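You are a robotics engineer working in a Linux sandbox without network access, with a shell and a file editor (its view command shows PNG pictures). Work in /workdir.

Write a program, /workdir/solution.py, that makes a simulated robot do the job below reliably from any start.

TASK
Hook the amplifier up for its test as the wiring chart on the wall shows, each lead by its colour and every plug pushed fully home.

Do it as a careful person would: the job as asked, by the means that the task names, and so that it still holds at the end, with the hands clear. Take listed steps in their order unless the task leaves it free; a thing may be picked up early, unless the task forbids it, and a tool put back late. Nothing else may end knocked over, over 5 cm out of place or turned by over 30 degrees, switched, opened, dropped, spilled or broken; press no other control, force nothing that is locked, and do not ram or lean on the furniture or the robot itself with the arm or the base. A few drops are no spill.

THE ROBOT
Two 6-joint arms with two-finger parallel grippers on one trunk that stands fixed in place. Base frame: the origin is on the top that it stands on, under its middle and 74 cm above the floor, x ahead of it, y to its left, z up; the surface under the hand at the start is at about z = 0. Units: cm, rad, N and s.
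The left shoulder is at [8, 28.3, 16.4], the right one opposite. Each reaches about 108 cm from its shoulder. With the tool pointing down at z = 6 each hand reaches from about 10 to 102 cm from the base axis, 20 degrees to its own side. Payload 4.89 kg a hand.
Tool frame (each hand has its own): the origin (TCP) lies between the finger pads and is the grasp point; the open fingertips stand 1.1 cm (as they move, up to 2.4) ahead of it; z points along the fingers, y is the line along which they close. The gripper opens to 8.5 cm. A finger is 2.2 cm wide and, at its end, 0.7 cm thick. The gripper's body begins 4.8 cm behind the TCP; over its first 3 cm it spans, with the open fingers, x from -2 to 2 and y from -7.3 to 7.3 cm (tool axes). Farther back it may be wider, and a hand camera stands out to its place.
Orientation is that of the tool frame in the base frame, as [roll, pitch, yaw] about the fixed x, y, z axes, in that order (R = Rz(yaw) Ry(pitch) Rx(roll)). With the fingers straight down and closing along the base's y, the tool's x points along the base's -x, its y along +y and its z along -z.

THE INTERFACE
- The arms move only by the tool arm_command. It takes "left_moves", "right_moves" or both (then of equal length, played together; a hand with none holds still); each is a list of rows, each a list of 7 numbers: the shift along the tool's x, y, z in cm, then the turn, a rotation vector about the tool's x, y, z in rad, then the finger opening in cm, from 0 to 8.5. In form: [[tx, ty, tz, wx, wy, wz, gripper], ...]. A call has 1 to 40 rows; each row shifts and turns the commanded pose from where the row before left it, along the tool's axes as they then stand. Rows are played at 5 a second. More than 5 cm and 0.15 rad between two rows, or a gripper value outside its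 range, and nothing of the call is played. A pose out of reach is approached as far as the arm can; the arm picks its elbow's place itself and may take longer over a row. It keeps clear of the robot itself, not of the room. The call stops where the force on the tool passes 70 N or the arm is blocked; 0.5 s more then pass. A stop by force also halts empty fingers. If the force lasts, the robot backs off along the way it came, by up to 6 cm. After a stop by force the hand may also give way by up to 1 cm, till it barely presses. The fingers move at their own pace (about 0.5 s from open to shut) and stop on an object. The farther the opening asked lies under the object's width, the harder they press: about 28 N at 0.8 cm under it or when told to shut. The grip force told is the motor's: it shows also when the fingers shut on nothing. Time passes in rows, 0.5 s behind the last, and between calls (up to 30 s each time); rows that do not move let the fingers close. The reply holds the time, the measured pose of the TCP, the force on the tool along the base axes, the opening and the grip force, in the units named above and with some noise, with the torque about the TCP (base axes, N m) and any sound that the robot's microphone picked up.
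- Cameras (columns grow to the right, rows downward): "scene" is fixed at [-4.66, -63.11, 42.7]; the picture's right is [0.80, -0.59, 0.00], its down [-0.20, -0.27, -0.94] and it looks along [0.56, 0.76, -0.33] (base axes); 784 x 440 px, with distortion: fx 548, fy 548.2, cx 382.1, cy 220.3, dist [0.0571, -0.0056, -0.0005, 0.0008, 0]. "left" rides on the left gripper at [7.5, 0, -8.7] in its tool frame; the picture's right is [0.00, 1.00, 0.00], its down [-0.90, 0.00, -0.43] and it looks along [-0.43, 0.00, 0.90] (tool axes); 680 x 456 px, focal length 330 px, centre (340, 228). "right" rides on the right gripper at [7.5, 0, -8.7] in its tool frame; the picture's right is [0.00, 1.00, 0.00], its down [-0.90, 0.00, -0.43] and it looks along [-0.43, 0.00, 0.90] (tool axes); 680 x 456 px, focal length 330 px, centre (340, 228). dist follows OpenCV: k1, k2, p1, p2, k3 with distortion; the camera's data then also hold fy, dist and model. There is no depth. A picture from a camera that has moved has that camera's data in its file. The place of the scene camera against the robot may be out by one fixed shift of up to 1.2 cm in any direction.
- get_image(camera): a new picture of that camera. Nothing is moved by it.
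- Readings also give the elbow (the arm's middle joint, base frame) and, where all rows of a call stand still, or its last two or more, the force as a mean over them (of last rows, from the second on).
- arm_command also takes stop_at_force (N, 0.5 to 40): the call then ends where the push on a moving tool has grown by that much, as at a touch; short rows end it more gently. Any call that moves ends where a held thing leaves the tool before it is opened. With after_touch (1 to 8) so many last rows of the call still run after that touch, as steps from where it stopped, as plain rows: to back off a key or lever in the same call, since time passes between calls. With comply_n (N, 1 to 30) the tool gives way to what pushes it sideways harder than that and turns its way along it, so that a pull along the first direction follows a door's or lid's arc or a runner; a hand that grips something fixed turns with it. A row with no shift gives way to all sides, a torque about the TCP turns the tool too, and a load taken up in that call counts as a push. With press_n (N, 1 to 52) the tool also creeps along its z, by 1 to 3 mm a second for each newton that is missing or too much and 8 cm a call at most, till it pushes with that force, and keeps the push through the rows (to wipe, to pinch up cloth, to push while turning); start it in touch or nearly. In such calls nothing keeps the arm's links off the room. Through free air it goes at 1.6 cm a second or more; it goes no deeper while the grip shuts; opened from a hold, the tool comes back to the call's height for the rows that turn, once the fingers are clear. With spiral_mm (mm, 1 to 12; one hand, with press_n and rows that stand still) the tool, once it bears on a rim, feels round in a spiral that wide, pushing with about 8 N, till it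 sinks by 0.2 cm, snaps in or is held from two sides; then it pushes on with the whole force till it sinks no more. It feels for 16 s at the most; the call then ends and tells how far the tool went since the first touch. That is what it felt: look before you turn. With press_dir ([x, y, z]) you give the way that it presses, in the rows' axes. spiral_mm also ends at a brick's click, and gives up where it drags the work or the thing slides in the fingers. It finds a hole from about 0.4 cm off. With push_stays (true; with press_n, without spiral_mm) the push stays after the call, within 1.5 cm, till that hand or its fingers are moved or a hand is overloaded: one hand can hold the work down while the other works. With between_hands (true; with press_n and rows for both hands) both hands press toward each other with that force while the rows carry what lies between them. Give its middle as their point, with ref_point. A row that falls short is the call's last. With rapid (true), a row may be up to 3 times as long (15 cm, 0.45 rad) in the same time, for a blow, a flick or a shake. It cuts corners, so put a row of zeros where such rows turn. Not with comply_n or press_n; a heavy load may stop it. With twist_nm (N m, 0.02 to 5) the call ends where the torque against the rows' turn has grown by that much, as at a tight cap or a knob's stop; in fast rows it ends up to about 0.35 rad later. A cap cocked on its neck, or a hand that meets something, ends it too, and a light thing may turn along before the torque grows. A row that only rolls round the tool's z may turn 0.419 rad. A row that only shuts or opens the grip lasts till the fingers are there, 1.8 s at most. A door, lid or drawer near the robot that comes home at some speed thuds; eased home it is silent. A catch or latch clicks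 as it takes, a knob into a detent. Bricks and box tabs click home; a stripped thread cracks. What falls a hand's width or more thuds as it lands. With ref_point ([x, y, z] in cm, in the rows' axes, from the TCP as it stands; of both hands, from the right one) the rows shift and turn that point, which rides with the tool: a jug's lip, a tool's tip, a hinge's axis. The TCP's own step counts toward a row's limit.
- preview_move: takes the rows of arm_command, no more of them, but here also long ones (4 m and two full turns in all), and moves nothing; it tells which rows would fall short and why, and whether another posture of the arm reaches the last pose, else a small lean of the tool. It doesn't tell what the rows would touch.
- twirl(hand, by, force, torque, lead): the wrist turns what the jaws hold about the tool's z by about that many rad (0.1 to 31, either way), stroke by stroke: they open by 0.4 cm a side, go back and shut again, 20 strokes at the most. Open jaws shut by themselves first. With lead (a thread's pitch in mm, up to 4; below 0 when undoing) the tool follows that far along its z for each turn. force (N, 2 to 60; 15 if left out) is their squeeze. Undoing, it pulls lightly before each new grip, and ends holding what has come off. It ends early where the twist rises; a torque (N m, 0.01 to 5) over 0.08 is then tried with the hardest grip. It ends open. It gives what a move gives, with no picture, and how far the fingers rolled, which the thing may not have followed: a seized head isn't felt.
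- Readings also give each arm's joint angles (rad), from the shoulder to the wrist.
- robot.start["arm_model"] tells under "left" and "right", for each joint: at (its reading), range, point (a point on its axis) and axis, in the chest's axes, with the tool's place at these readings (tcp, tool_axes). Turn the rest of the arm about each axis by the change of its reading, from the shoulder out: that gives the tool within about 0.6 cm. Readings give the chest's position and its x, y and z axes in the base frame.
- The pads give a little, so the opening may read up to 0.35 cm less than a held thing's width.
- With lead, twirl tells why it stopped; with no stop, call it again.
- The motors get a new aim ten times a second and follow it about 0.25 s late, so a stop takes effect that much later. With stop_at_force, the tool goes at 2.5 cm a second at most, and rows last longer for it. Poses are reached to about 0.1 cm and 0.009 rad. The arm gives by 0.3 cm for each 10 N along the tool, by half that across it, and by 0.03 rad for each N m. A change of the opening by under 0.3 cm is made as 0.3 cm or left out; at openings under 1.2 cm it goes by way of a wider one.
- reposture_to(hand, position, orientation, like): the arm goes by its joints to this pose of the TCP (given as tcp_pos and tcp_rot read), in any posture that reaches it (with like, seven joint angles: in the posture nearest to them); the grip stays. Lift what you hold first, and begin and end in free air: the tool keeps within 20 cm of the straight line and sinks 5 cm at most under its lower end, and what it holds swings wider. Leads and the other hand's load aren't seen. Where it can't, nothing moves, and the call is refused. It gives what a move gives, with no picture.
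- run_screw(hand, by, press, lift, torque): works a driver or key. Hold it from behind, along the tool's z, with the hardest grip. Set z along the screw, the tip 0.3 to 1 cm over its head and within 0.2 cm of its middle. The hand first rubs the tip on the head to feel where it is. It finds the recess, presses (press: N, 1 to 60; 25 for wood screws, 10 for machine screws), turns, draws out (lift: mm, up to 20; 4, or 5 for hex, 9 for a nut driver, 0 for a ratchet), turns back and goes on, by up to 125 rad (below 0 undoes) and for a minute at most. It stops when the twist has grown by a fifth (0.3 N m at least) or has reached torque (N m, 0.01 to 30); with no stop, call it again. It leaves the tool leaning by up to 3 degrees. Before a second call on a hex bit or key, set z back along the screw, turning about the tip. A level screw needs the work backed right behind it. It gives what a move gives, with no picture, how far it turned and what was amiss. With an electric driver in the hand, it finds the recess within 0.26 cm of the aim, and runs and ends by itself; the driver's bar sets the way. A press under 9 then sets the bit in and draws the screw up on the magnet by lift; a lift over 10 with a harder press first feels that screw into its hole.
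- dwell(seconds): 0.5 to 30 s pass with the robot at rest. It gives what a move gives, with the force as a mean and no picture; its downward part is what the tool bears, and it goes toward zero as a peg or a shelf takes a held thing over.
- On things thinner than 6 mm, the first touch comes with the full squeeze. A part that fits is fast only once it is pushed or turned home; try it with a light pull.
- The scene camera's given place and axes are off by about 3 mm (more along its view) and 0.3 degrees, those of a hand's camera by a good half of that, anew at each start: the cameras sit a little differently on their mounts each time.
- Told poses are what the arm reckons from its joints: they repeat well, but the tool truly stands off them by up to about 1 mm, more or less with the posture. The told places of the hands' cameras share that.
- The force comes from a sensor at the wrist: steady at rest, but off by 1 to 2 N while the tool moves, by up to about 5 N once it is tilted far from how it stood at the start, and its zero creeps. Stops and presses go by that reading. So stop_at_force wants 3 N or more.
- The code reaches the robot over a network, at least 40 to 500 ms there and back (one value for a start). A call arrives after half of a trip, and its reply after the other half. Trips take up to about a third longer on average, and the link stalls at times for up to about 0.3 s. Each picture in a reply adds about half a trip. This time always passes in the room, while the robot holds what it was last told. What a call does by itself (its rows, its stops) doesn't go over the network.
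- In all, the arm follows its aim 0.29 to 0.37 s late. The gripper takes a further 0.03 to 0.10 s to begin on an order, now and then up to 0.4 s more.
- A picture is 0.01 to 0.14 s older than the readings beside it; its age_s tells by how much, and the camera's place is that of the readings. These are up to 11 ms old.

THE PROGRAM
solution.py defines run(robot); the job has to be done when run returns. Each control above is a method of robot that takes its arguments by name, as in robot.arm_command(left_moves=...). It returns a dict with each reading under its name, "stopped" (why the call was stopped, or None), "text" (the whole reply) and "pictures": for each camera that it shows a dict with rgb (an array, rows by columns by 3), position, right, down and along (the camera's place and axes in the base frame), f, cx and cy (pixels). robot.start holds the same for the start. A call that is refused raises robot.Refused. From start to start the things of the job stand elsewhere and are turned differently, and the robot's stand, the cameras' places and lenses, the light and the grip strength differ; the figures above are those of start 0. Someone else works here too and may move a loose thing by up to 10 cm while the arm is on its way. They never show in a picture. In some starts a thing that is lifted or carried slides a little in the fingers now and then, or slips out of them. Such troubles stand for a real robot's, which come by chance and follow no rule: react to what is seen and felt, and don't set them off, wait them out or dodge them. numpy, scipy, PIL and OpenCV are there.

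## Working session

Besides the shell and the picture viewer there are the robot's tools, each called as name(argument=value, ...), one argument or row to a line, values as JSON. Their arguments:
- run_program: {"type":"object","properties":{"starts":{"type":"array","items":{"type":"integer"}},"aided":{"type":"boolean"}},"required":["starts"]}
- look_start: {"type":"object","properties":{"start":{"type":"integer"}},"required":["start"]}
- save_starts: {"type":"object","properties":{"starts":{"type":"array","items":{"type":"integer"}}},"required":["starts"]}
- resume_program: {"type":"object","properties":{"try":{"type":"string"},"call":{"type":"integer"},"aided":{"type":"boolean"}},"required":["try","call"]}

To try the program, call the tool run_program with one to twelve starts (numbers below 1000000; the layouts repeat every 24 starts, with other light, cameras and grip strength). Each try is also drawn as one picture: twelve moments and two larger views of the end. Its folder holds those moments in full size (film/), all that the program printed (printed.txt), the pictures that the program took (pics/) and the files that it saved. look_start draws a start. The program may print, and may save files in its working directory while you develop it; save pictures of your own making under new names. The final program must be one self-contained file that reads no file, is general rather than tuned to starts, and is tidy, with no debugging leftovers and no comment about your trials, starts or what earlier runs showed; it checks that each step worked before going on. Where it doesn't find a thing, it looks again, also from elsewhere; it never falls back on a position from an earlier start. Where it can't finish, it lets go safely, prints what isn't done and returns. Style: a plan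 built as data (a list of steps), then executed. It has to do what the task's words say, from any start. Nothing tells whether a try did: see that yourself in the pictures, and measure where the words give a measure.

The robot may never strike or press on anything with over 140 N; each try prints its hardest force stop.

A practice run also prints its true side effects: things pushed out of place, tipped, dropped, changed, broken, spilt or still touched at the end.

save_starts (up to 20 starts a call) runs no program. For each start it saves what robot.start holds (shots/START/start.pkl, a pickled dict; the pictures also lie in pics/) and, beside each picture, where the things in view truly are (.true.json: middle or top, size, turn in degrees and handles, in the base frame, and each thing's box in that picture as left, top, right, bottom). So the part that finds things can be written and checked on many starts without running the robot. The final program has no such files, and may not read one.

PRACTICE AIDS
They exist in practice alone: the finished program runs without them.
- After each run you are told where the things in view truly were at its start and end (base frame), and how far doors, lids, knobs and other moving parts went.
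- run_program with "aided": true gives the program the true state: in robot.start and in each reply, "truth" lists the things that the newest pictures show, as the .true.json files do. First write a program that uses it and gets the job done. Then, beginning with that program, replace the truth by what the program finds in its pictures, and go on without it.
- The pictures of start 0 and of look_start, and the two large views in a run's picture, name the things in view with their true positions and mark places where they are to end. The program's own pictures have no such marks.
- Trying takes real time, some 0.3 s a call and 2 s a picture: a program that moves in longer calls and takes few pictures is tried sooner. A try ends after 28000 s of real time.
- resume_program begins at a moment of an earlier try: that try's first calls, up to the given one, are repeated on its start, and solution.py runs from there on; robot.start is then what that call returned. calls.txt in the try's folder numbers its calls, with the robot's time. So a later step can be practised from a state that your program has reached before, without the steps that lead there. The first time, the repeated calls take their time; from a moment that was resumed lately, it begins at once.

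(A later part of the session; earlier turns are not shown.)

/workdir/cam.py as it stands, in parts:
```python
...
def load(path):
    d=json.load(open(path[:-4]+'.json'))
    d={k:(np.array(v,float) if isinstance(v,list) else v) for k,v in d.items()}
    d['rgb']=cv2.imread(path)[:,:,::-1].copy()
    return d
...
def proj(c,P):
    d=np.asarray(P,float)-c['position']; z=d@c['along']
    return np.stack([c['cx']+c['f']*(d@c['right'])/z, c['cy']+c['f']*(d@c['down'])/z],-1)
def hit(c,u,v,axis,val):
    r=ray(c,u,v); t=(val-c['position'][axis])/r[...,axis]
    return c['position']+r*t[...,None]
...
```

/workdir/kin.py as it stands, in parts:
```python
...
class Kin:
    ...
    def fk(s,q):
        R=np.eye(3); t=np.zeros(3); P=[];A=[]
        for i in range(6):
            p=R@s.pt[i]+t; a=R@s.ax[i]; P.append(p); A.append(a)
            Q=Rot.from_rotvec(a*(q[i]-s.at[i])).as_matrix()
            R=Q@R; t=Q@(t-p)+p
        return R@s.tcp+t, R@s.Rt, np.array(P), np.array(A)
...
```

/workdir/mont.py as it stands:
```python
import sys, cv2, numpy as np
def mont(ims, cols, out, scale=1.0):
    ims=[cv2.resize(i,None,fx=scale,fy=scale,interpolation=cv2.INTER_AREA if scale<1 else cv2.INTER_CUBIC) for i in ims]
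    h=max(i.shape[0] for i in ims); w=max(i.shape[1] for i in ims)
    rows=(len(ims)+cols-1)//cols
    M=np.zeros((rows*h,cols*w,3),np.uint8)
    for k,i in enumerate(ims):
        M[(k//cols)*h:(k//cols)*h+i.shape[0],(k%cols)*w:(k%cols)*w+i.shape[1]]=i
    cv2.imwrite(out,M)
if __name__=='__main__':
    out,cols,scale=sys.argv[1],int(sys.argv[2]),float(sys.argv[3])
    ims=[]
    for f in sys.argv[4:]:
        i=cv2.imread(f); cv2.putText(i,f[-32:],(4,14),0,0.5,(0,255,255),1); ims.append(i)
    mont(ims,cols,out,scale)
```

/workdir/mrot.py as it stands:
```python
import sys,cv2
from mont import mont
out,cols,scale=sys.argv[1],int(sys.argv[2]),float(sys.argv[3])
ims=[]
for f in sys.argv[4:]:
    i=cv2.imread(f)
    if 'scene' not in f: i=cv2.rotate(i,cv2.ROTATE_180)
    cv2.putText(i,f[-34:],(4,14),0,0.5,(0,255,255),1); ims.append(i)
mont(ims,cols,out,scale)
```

run_program(
  starts=[0],
  aided=true,
)

```text
start 0: the program ran to its end; ended at 74 s after 55 calls; force stops 0; side effects: none; picture: runs/005_start0/film.png
truly, at the start (base frame, cm): blue patch lead middle [21.3, 30.9, 0.3]; blue plug middle [33.3, 33.2, 0.8], turned 89.0 degrees; blue plug middle [33.2, 28.4, 0.8], turned 89.0 degrees; white patch lead middle [30.3, 39.3, 0.3]; white plug middle [38.2, 47.3, 0.6], turned 127.0 degrees; white plug middle [41.1, 43.4, 0.6], turned 127.0 degrees; red patch lead middle [28.9, 3.6, 0.3]; red plug middle [38.0, 10.4, 0.6], turned 115.0 degrees; red plug middle [40.0, 6.1, 0.6], turned 115.0 degrees; black patch lead middle [30.7, 21.6, 0.3]; black plug middle [41.6, 24.2, 0.6], turned 91.0 degrees; black plug middle [41.6, 19.4, 0.6], turned 91.0 degrees; yellow patch lead middle [25.2, -23.1, 0.3]; yellow plug middle [35.1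, -17.3, 0.6], turned 108.0 degrees; yellow plug middle [36.6, -21.8, 0.6], turned 108.0 degrees; green patch lead middle [29.7, -6.9, 0.3]
truly, at the end (base frame, cm): blue patch lead middle [32.1, 26.2, 1.3]; blue plug middle [36.5, 36.4, 0.8], turned 130.0 degrees; blue plug middle [47.0, 27.5, 4.0], turned 90.0 degrees; white patch lead middle [30.3, 39.3, 0.3]; white plug middle [38.2, 47.3, 0.6], turned 127.0 degrees; white plug middle [41.1, 43.4, 0.6], turned 127.0 degrees; red patch lead middle [28.9, 3.6, 0.3]; red plug middle [38.0, 10.4, 0.6], turned 115.0 degrees; red plug middle [40.0, 6.1, 0.6], turned 115.0 degrees; black patch lead middle [35.1, 5.9, 1.4]; black plug middle [41.0, 21.6, 0.6], turned 151.0 degrees; black plug middle [46.0, -3.9, 4.0], turned 90.0 degrees; yellow patch lead middle [25.2, -23.1, 0.3]; yellow plug middle [35.1, -17.3, 0.6], turned 108.0 degrees; yellow plug middle [36.6, -21.8, 0.6], turned 108.0 degrees; green patch lead middle [29.7, -6.9, 0.3]
7.0, 'tilt': 90, 'foot_top_z': [0.0, 1.2]}, {'name': 'red patch lead', 'centre': [28.9, 3.6, 0.3], 'corners': [[22.3, 3.0, 0.2], [23.8, -1.4, 0.2], [37.8, 5.1, 0.6], [35.8, 9.4, 0.6]], 'top_z': 0.6}, {'name': 'red plug', 'centre': [38.0, 10.4, 0.6], 'size': [1.2, 1.2, 5.2], 'yaw': 115.0, 'tilt': 90, 'foot_top_z': [0.0, 1.2]}, {'name': 'red plug', 'centre': [40.0, 6.1, 0.6], 'size': [1.2, 1.2, 5.2], 'yaw': 115.0, 'tilt': 90, 'foot_top_z': [0.0, 1.2]}, {'name': 'black patch lead', 'centre': [35.1, 5.9, 1.4], 'corners': [[31.6, 10.4, 0.4], [32.9, -0.7, 1.7], [43.8, -3.9, 4.1], [39.9, 19.7, 0.6]], 'top_z': 4.1}, {'name': 'black plug', 'centre': [41.0, 21.6, 0.6], 'size': [1.2, 1.2, 4.8], 'yaw': 151.0, 'tilt': 90, 'foot_top_z': [0.0, 1.3]}, {'name': 'black plug', 'centre': [46.0,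 -3.9, 4.0], 'size': [1.2, 1.2, 4.8], 'yaw': 90.0, 'tilt': 89, 'foot_top_z': [3.4, 4.7]}, {'name': 'yellow patch lead', 'centre': [25.2, -23.1, 0.3], 'corners': [[18.5, -22.5, 0.2], [20.6, -28.1, 0.2], [34.3, -22.6, 0.6], [32.8, -18.1, 0.6]], 'top_z': 0.6}, {'name': 'yellow plug', 'centre': [35.1, -17.3, 0.6], 'size': [1.2, 1.2, 5.2], 'yaw': 108.0, 'tilt': 90, 'foot_top_z': [0.0, 1.2]}, {'name': 'yellow plug', 'centre': [36.6, -21.8, 0.6], 'size': [1.2, 1.2, 5.2], 'yaw': 108.0, 'tilt': 90, 'foot_top_z': [0.0, 1.2]}, {'name': 'green patch lead', 'centre': [29.7, -6.9, 0.3], 'corners': [[23.0, -5.4, 0.2], [24.0, -10.8, 0.2], [38.7, -8.0, 0.8], [38.0, -3.2, 0.8]], 'top_z': 0.8}], 'pictures': {}}
left 2 rows t=56.1 real 0.6 [36.   32.97 18.02] [3.141, 0.0, 3.138] F [-0.2, 0.3, -0.1] open 2.65 0.1 None []
left 41 rows t=64.1 real 4.0 [35.96 40.64 18.05] [3.138, -0.002, 3.141] F [0.0, 0.5, 0.4] open 2.65 0.0 stopped in row 34 (left hand): the arm was blocked (forearm on something outside); the commanded pose is now the measured one []
[-0.415, -0.508, 0.0, 2.37, 1.862, 1.574, -0.415]
left 2 rows t=65.2 real 0.7 [35.96 32.97 17.96] [3.136, -0.003, 3.141] F [-0.4, 0.3, 0.2] open 2.65 0.0 None []
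left 3 rows t=66.4 real 0.7 [46.11 33.04 18.03] [-3.134, 0.0, 3.141] F [-0.4, 0.3, -0.4] open 2.65 0.1 None []
left 40 rows t=72.5 real 3.1 [46.05 38.12 17.96] [-3.136, 0.002, 3.133] F [-0.2, 0.5, 0.0] open 2.65 0.1 stopped in row 24 (left hand): the arm was blocked (forearm on something outside); the commanded pose is now the measured one []
[-0.246, -0.187, 0.0, 2.178, 1.991, 1.566, -0.255]
left 2 rows t=73.6 real 0.7 [46.   32.96 18.03] [-3.141, -0.002, -3.14] F [0.0, 0.4, 0.3] open 2.65 0.1 None []
```

```bash
cd /workdir; grep -v "pic real" runs/005_start0/printed.txt | cut -c1-900 | sed "s/'truth.*//"; cd runs/005_start0/pics; ls *.png | tr '\n' ' '; cd /workdir; python - <<'E'
from kin import *
np.set_printoptions(precision=2,suppress=True)
st=pickle.load(open('shots/0/start.pkl','rb'))
K=Kin(st,'left')
for q in ([-0.415, -0.508, 2.37, 1.862, 1.574, -0.415],[-0.246, -0.187, 2.178, 1.991, 1.566, -0.255]):
    x,R,P,A=K.fk(np.array(q)); print(x,P[3],A[3])
E
```

```text
right 14 rows t=3.5 real 2.0 [ 31.98 -49.92  42.02] [3.14, 0.0, -3.141] F [0.1, 0.1, 0.2] open 1.97 0.1 None []
left 4 rows t=5.0 real 0.8 [39.97 24.91 16.01] [3.14, 0.0, 3.14] F [-0.3, 0.3, 0.2] open 8.53 0.0 None []
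left 2 rows t=6.7 real 0.9 [40.82 19.43 10.68] [-3.138, 0.173, -3.119] F [-0.4, 0.5, 0.3] open 2.81 0.0 None []
left 2 rows t=7.7 real 0.6 [40.89 19.41  4.71] [3.138, 0.174, -3.13] F [-0.7, 0.5, 0.6] open 2.81 0.2 None []
left 5 rows t=9.4 real 1.0 [40.91 19.37  2.66] [3.138, 0.175, -3.119] F [-0.4, 0.6, 0.3] open 2.81 0.1 None []
left 1 rows t=10.4 real 1.1 [40.91 19.38  2.66] [-3.14, 0.181, -3.119] F [-0.6, 0.4, 0.5] open 1.19 27.6 None []
    ['left_force: [-0.6, 0.4, 0.5]', 'left_mean force: [-0.47, 0.72, 0.33]', 'left_torque: [-0.06, -0.07, 0.0]'] [([41.6, 24.2, 0.6], 91.0, 90), ([41.6, 19.4, 0.6], 91.0, 90)]
tip in tool [-2.66893488 -0.00381387  2.58264265]
left 2 rows t=11.5 real 1.6 [40.86 19.39  7.66] [-3.138, 0.169, -3.128] F [-0.4, 0.4, -0.3] open 1.19 27.5 None []
left 6 rows t=13.5 real 3.9 [42.98 -3.79  5.79] [3.14, 0.176, -3.14] F [0.0, 1.1, 0.2] open 1.19 27.8 None []
left 1 rows t=14.4 real 2.0 [43.92 -3.57  5.88] [3.138, 0.178, 3.14] F [-0.3, 0.8, 0.0] open 1.19 27.8 None []
left 11 rows t=16.3 real 3.0 [44.31 -3.64  5.84] [-3.138, 0.173, 3.141] F [-1.2, 0.6, 0.2] open 1.19 27.8 stopped in row 6 (left hand): the force on the tool changed by as much as was asked; the commanded pose now lies on the row's line, as far along as the tool got []
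    ['left_force: [-1.2, 0.6, 0.2]', 'left_torque: [-0.08, -0.03, 0.0]', "stopped in row 6 (left hand): the force on the tool changed by as much as was asked; the commanded pose now lies on the row's line, as far along as the tool got"] [([41.0, 21.6, 0.6], 151.0, 90), ([45.0, -3.6, 3.8], 90.0, 90)]
tip [47.3836534  -3.65491398  3.75536494]
left 5 rows t=22.4 real 10.9 [45.41 -3.92  6.06] [-3.14, 0.119, 3.135] F [-1.1, 0.9, -0.9] open 1.19 28.2 stopped in row 5 (left hand): it sank and bears again, or is held from two sides; the commanded pose is now the measured one []
    ['left_force: [-1.1, 0.9, -0.9]', 'left_mean force: [-8.45, 0.28, 0.64]', 'left_torque: [-0.11, -0.04, -0.01]', 'the left tool went since the first touch: [1.1, -0.25, 0.24]', 'heard: snap', 'stopped in row 5 (left hand): it sank and bears again, or is held from two sides; the commanded pose is now the measured one'] [([41.0, 21.6, 0.6], 151.0, 90), ([46.0, -3.9, 4.0], 90.0, 89)]
tip [48.36655178 -3.9474191   3.81248565]
dict_keys(['stopped', 'text', 'time', 'left_tcp_pos', 'left_tcp_rot', 'left_force', 'left_mean force', 'left_torque', 'left_opening', 'left_grip_force', 'left_joint angles', 'left_elbow', 'right_tcp_pos', 'right_tcp_rot', 'right_force', 'right_mean force', 'right_torque', 'right_opening', 'right_grip_force', 'right_joint angles', 'right_elbow', "left joints allow a turn about the tool's z of", 'the left tool went since the first touch', 'chest position', 'chest axes', 'heard', 'stopped in row 5 (left hand)', 
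    ['left_force: [-0.3, 0.3, -0.7]', 'left_mean force: [-0.36, 0.39, -0.77]', 'left_torque: [-0.09, -0.09, -0.02]'] [([41.0, 21.6, 0.6], 151.0, 90), ([46.0, -3.9, 4.0], 90.0, 89)]
left 1 rows t=24.6 real 0.9 [45.41 -3.92  6.06] [-3.14, 0.119, 3.135] F [-0.4, 0.8, 0.3] open 2.57 0.0 None []
left 1 rows t=25.5 real 0.5 [43.87 -3.86  9.09] [-3.137, 0.175, 3.141] F [-0.3, 0.2, -0.5] open 2.57 0.1 None []
    ['taken'] [([41.0, 21.6, 0.6], 151.0, 90), ([46.0, -3.9, 4.0], 90.0, 89)]
left 3 rows t=26.9 real 0.7 [40.91 -3.9  17.09] [3.138, 0.0, 3.14] F [0.1, -0.3, 0.1] open 2.57 0.0 None []
    ['taken'] [([41.0, 21.6, 0.6], 151.0, 90), ([46.0, -3.9, 4.0], 90.0, 89)]
left 9 rows t=29.6 real 1.4 [31.75 28.37 10.7 ] [-3.142, 0.087, 3.126] F [-0.2, 0.4, 0.2] open 2.89 0.2 None []
left 2 rows t=30.6 real 0.8 [31.79 28.42  4.69] [3.14, 0.086, 3.128] F [-0.2, 0.4, 0.5] open 2.89 0.1 None []
left 5 rows t=32.3 real 1.0 [31.89 28.47  2.63] [-3.138, 0.093, 3.119] F [-0.6, 0.2, 0.4] open 2.89 0.0 None []
left 1 rows t=33.3 real 0.9 [31.89 28.46  2.64] [-3.138, 0.093, 3.119] F [-0.4, 0.4, 0.3] open 1.49 28.1 None []
    ['left_force: [-0.4, 0.4, 0.3]', 'left_mean force: [-0.44, 0.35, 0.42]', 'left_torque: [-0.06, -0.06, 0.0]'] [([33.3, 33.2, 0.8], 89.0, 90), ([33.2, 28.4, 0.8], 89.0, 90)]
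tip in tool [-4.51510155 -0.00458449  2.31935353]
left 2 rows t=34.4 real 1.5 [31.9  28.4   7.75] [3.14, 0.084, 3.127] F [-0.6, 0.3, -0.5] open 1.49 27.4 None []
left 3 rows t=35.7 real 2.1 [41.32 27.89  6.03] [-3.14, 0.084, 3.138] F [-0.6, 0.5, 0.0] open 1.49 27.6 None []
left 1 rows t=36.7 real 1.3 [42.29 27.96  6.28] [-3.139, 0.084, -3.136] F [-0.5, 0.2, 0.0] open 1.49 27.9 None []
left 11 rows t=38.9 real 2.8 [42.66 27.96  6.23] [3.136, 0.087, 3.138] F [-0.5, 0.5, -0.2] open 1.49 27.7 stopped in row 8 (left hand): the force on the tool changed by as much as was asked; the commanded pose now lies on the row's line, as far along as the tool got []
    ['left_force: [-0.5, 0.5, -0.2]', 'left_torque: [-0.08, -0.02, 0.0]', "stopped in row 8 (left hand): the force on the tool changed by as much as was asked; the commanded pose now lies on the row's line, as far along as the tool got"] [([36.0, 35.6, 0.8], 118.0, 90), ([44.0, 28.0, 4.3], 90.0, 90)]
tip [47.35955311 27.95150297  4.3117476 ]
left 5 rows t=49.3 real 17.6 [45.84 27.51  5.9 ] [-3.128, 0.012, 3.14] F [-1.6, 0.1, 0.0] open 1.49 27.3 stopped in row 5 (left hand): it sank and bears again, or is held from two sides; the commanded pose is now the measured one []
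    ['left_force: [-1.6, 0.1, 0.0]', 'left_mean force: [-9.18, 0.36, 0.3]', 'left_torque: [-0.03, -0.06, -0.01]', 'the left tool went since the first touch: [3.18, -0.39, -0.37]', 'heard: snap', 'stopped in row 5 (left hand): it sank and bears again, or is held from two sides; the commanded pose is now the measured one'] [([36.5, 36.4, 0.8], 130.0, 90), ([47.0, 27.5, 4.0], 90.0, 89)]
tip [50.38254145 27.46665599  3.63526993]
dict_keys(['stopped', 'text', 'time', 'left_tcp_pos', 'left_tcp_rot', 'left_force', 'left_mean force', 'left_torque', 'left_opening', 'left_grip_force', 'left_joint angles', 'left_elbow', 'right_tcp_pos', 'right_tcp_rot', 'right_force', 'right_mean force', 'right_torque', 'right_opening', 'right_grip_force', 'right_joint angles', 'right_elbow', "left joints allow a turn about the tool's z of", 'the left tool went since the first touch', 'chest position', 'chest axes', 'heard', 'stopped in row 5 (left hand)', 
    ['left_force: [-0.7, 0.1, -0.2]', 'left_mean force: [-0.94, 0.04, -0.1]', 'left_torque: [-0.02, -0.1, 0.0]'] [([36.5, 36.4, 0.8], 130.0, 90), ([47.0, 27.5, 4.0], 90.0, 89)]
left 1 rows t=51.5 real 0.9 [45.84 27.51  5.9 ] [-3.126, 0.014, 3.14] F [-0.4, 0.2, 0.2] open 2.65 0.1 None []
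left 1 rows t=52.3 real 0.5 [44.35 27.5   8.86] [-3.142, 0.087, 3.138] F [0.0, 0.5, 0.0] open 2.65 0.1 None []
    ['taken'] [([36.5, 36.4, 0.8], 130.0, 90), ([47.0, 27.5, 4.0], 90.0, 89)]
left 3 rows t=53.8 real 0.8 [41.39 27.49 16.87] [-3.14, 0.002, -3.136] F [-0.3, 0.3, -0.4] open 2.65 0.0 None []
    ['taken'] [([36.5, 36.4, 0.8], 130.0, 90), ([47.0, 27.5, 4.0], 90.0, 89)]
left 1 rows t=54.8 real 0.5 [39.98 30.05 16.02] [3.141, 0.0, 3.138] F [-0.2, 0.0, 0.6] open 2.65 0.0 None []
[28, 38, 3] {'stopped': None, 'text': "left hand would fall short: row 6, 7 (row 6: the arm would meet the robot's body; short by 2.3 cm and 0.017 rad; no clear posture reaches the last pose from here; it does with the tool turned by [0.0, 0.262, 0.0] rad about the base axes)", 'left hand would fall short': "row 6, 7 (row 6: the arm would meet the robot's body; short by 2.3 cm and 0.017 rad; no clear posture reaches the last pose from here; it does with the tool turned by [0.0, 0.262, 0.0] rad about the base axes)", 
[24, 38, 3] {'stopped': None, 'text': "left hand would fall short: row 6, 7, 8 (row 6: the arm would meet the robot's body; short by 1.8 cm and 0.017 rad; no clear posture reaches the last pose from here; it does with the tool turned by [0.0, 0.524, 0.0] rad about the base axes)", 'left hand would fall short': "row 6, 7, 8 (row 6: the arm would meet the robot's body; short by 1.8 cm and 0.017 rad; no clear posture reaches the last pose from here; it does with the tool turned by [0.0, 0.524, 0.0] rad about the base axes)", 
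[20, 30, 3] {'stopped': None, 'text': "left hand would fall short: row 6, 7, 8 (row 6: the arm would meet the robot's body; short by 2.1 cm and 0.017 rad; no clear posture reaches the last pose from here; it does with the tool turned by [0.262, 0.0, 0.052] rad about the base axes)", 'left hand would fall short': "row 6, 7, 8 (row 6: the arm would meet the robot's body; short by 2.1 cm and 0.017 rad; no clear posture reaches the last pose from here; it does with the tool turned by [0.262, 0.0, 0.052] rad about the base axes)", 
[15, 20, 3] {'stopped': None, 'text': "left hand would fall short: row 8, 9, 10 (row 8: the arm would meet the robot's body; short by 1.4 cm and 0.0 rad; no clear posture reaches the last pose from here; it does with the tool turned by [0.0, 0.262, 0.0] rad about the base axes)", 'left hand would fall short': "row 8, 9, 10 (row 8: the arm would meet the robot's body; short by 1.4 cm and 0.0 rad; no clear posture reaches the last pose from here; it does with the tool turned by [0.0, 0.262, 0.0] rad about the base axes)", 
[14, 5, 3] {'stopped': None, 'text': 'every row is in reach', 'every row is in reach': '', 
left 2 rows t=56.1 real 0.6 [36.   32.97 18.02] [3.141, 0.0, 3.138] F [-0.2, 0.3, -0.1] open 2.65 0.1 None []
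left 41 rows t=64.1 real 4.0 [35.96 40.64 18.05] [3.138, -0.002, 3.141] F [0.0, 0.5, 0.4] open 2.65 0.0 stopped in row 34 (left hand): the arm was blocked (forearm on something outside); the commanded pose is now the measured one []
[-0.415, -0.508, 0.0, 2.37, 1.862, 1.574, -0.415]
left 2 rows t=65.2 real 0.7 [35.96 32.97 17.96] [3.136, -0.003, 3.141] F [-0.4, 0.3, 0.2] open 2.65 0.0 None []
left 3 rows t=66.4 real 0.7 [46.11 33.04 18.03] [-3.134, 0.0, 3.141] F [-0.4, 0.3, -0.4] open 2.65 0.1 None []
left 40 rows t=72.5 real 3.1 [46.05 38.12 17.96] [-3.136, 0.002, 3.133] F [-0.2, 0.5, 0.0] open 2.65 0.1 stopped in row 24 (left hand): the arm was blocked (forearm on something outside); the commanded pose is now the measured one []
[-0.246, -0.187, 0.0, 2.178, 1.991, 1.566, -0.255]
left 2 rows t=73.6 real 0.7 [46.   32.96 18.03] [-3.141, -0.002, -3.14] F [0.0, 0.4, 0.3] open 2.65 0.1 None []
000_left.png 000_right.png 000_scene.png 002_scene.png 010_left.png 012_left.png 015_left.png 017_left.png 020_left.png 024_left.png 026_left.png 033_left.png 036_left.png 038_left.png 040_left.png 043_left.png 047_left.png 049_left.png [35.97 40.63 18.06] [21.72 48.14 42.27] [ 0.4  -0.92  0.  ]
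[46.04 38.1  17.95] [33.22 48.09 42.16] [ 0.24 -0.97  0.  ]
```

```bash
cd /workdir; cat > col.py <<'E'
import json,pickle,glob,numpy as np,cv2
from cam import *
import matplotlib; matplotlib.use('Agg'); import matplotlib.pyplot as plt
E
python -c "import matplotlib" ; python - <<'E'
import json,pickle,glob,numpy as np,cv2
from cam import *
np.set_printoptions(precision=2,suppress=True,linewidth=200)
D={}
for s in range(24):
    d=pickle.load(open(f'shots/{s}/start.pkl','rb'))
    for cam in ('left','right'):
        c=d['pictures'][cam]; T=json.load(open(f'shots/{s}/pics/000_{cam}.true.json'))['things']
        U,V=np.meshgrid(np.arange(680),np.arange(250)); P=hit(c,U,V,2,0)
        m=(P[...,0]<45)&(P[...,1]<52)&(P[...,1]>-28)
        if m.sum()<500: continue
        L=np.log(c['rgb'][:250].astype(float)+4); w=np.median(L[m],0)
        D.setdefault('woodabs',[]).append(np.exp(w))
        def f(l): l=l-w; return np.stack([l.mean(-1),l[...,0]-l[...,1],l[...,1]-l[...,2]],-1)
        F=f(cv2.GaussianBlur(L,(0,0),1))[m]
        D.setdefault('wood5',[]).append(np.percentile(F,10,axis=0)); D.setdefault('wood95',[]).append(np.percentile(F,90,axis=0))
        for t in T:
            if t['name'].endswith('plug'):
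                h=np.radians(t['yaw']-90); a=np.array([np.cos(h),np.sin(h),0]); b={'blue':-0.95,'black':0.05}.get(t['name'].split()[0],-0.15)
                u,v=proj(c,np.array(t['centre'])+a*b)
                if 3<u<676 and 3<v<245:
                    u=int(u);v=int(v); D.setdefault(t['name'],[]).append(f(np.median(L[v-2:v+3,u-1:u+2].reshape(-1,3),0)))
            if t['name']=='green patch lead':
                C=np.array(t['corners']); a=(C[2]+C[3]-C[0]-C[1]); a[2]=0; a/=np.linalg.norm(a)
                u,v=proj(c,C[2]+a*2.4)
                if 3<u<676 and 3<v<245:
                    u=int(u);v=int(v); D.setdefault('green',[]).append(f(np.median(L[v-2:v+3,u-1:u+2].reshape(-1,3),0)))
for k,v in D.items():
    v=np.array(v); print(k,len(v),'min',v.min(0),'p10',np.percentile(v,10,axis=0),'med',np.median(v,0),'p90',np.percentile(v,90,axis=0),'max',v.max(0))
E
cd runs/005_start0/pics;  python ../../../mrot.py /workdir/v/a.png 3 1 010_left.png 012_left.png 017_left.png 033_left.png 036_left.png 040_left.png 026_left.png 047_left.png 049_left.png
```

```text
woodabs 48 min [72. 74. 63.] p10 [101.7  87.   75.7] med [123.  103.5  85.5] p90 [149.  129.9 106.3] max [179. 155. 122.]
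wood5 48 min [-0.58 -0.19 -0.24] p10 [-0.48 -0.1  -0.13] med [-0.31 -0.03 -0.05] p90 [-0.23 -0.02 -0.03] max [-0.17 -0.01 -0.01]
wood95 48 min [0.14 0.   0.01] p10 [0.17 0.   0.02] med [0.22 0.01 0.03] p90 [0.27 0.02 0.04] max [0.39 0.03 0.15]
blue plug 82 min [-0.25 -0.75 -0.88] p10 [-0.18 -0.72 -0.84] med [ 0.01 -0.65 -0.81] p90 [ 0.18 -0.52 -0.72] max [ 0.38 -0.42 -0.64]
white plug 52 min [ 0.49 -0.16 -0.24] p10 [ 0.64 -0.16 -0.2 ] med [ 0.77 -0.14 -0.18] p90 [ 0.84 -0.13 -0.15] max [ 0.91 -0.12 -0.14]
red plug 89 min [-0.86  0.4  -0.2 ] p10 [-0.58  0.7  -0.17] med [-0.22  0.89 -0.11] p90 [ 0.08  1.01 -0.03] max [0.24 1.07 0.09]
black plug 88 min [-1.35 -0.2  -0.29] p10 [-1.08 -0.16 -0.25] med [-0.75 -0.13 -0.21] p90 [-0.31 -0.1  -0.15] max [-0.04 -0.07 -0.05]
yellow plug 35 min [-0.39 -0.11  0.63] p10 [-0.26  0.01  0.76] med [0.04 0.06 1.11] p90 [0.3  0.08 1.32] max [0.4  0.11 1.42]
green 28 min [-0.51 -1.09 -0.02] p10 [-0.46 -1.07 -0.  ] med [-0.1  -0.02  0.04] p90 [0.04 0.01 0.43] max [0.13 0.01 0.46]Traceback (most recent call last):
  File "<string>", line 1, in <module>
    import matplotlib
ModuleNotFoundError: No module named 'matplotlib'
```

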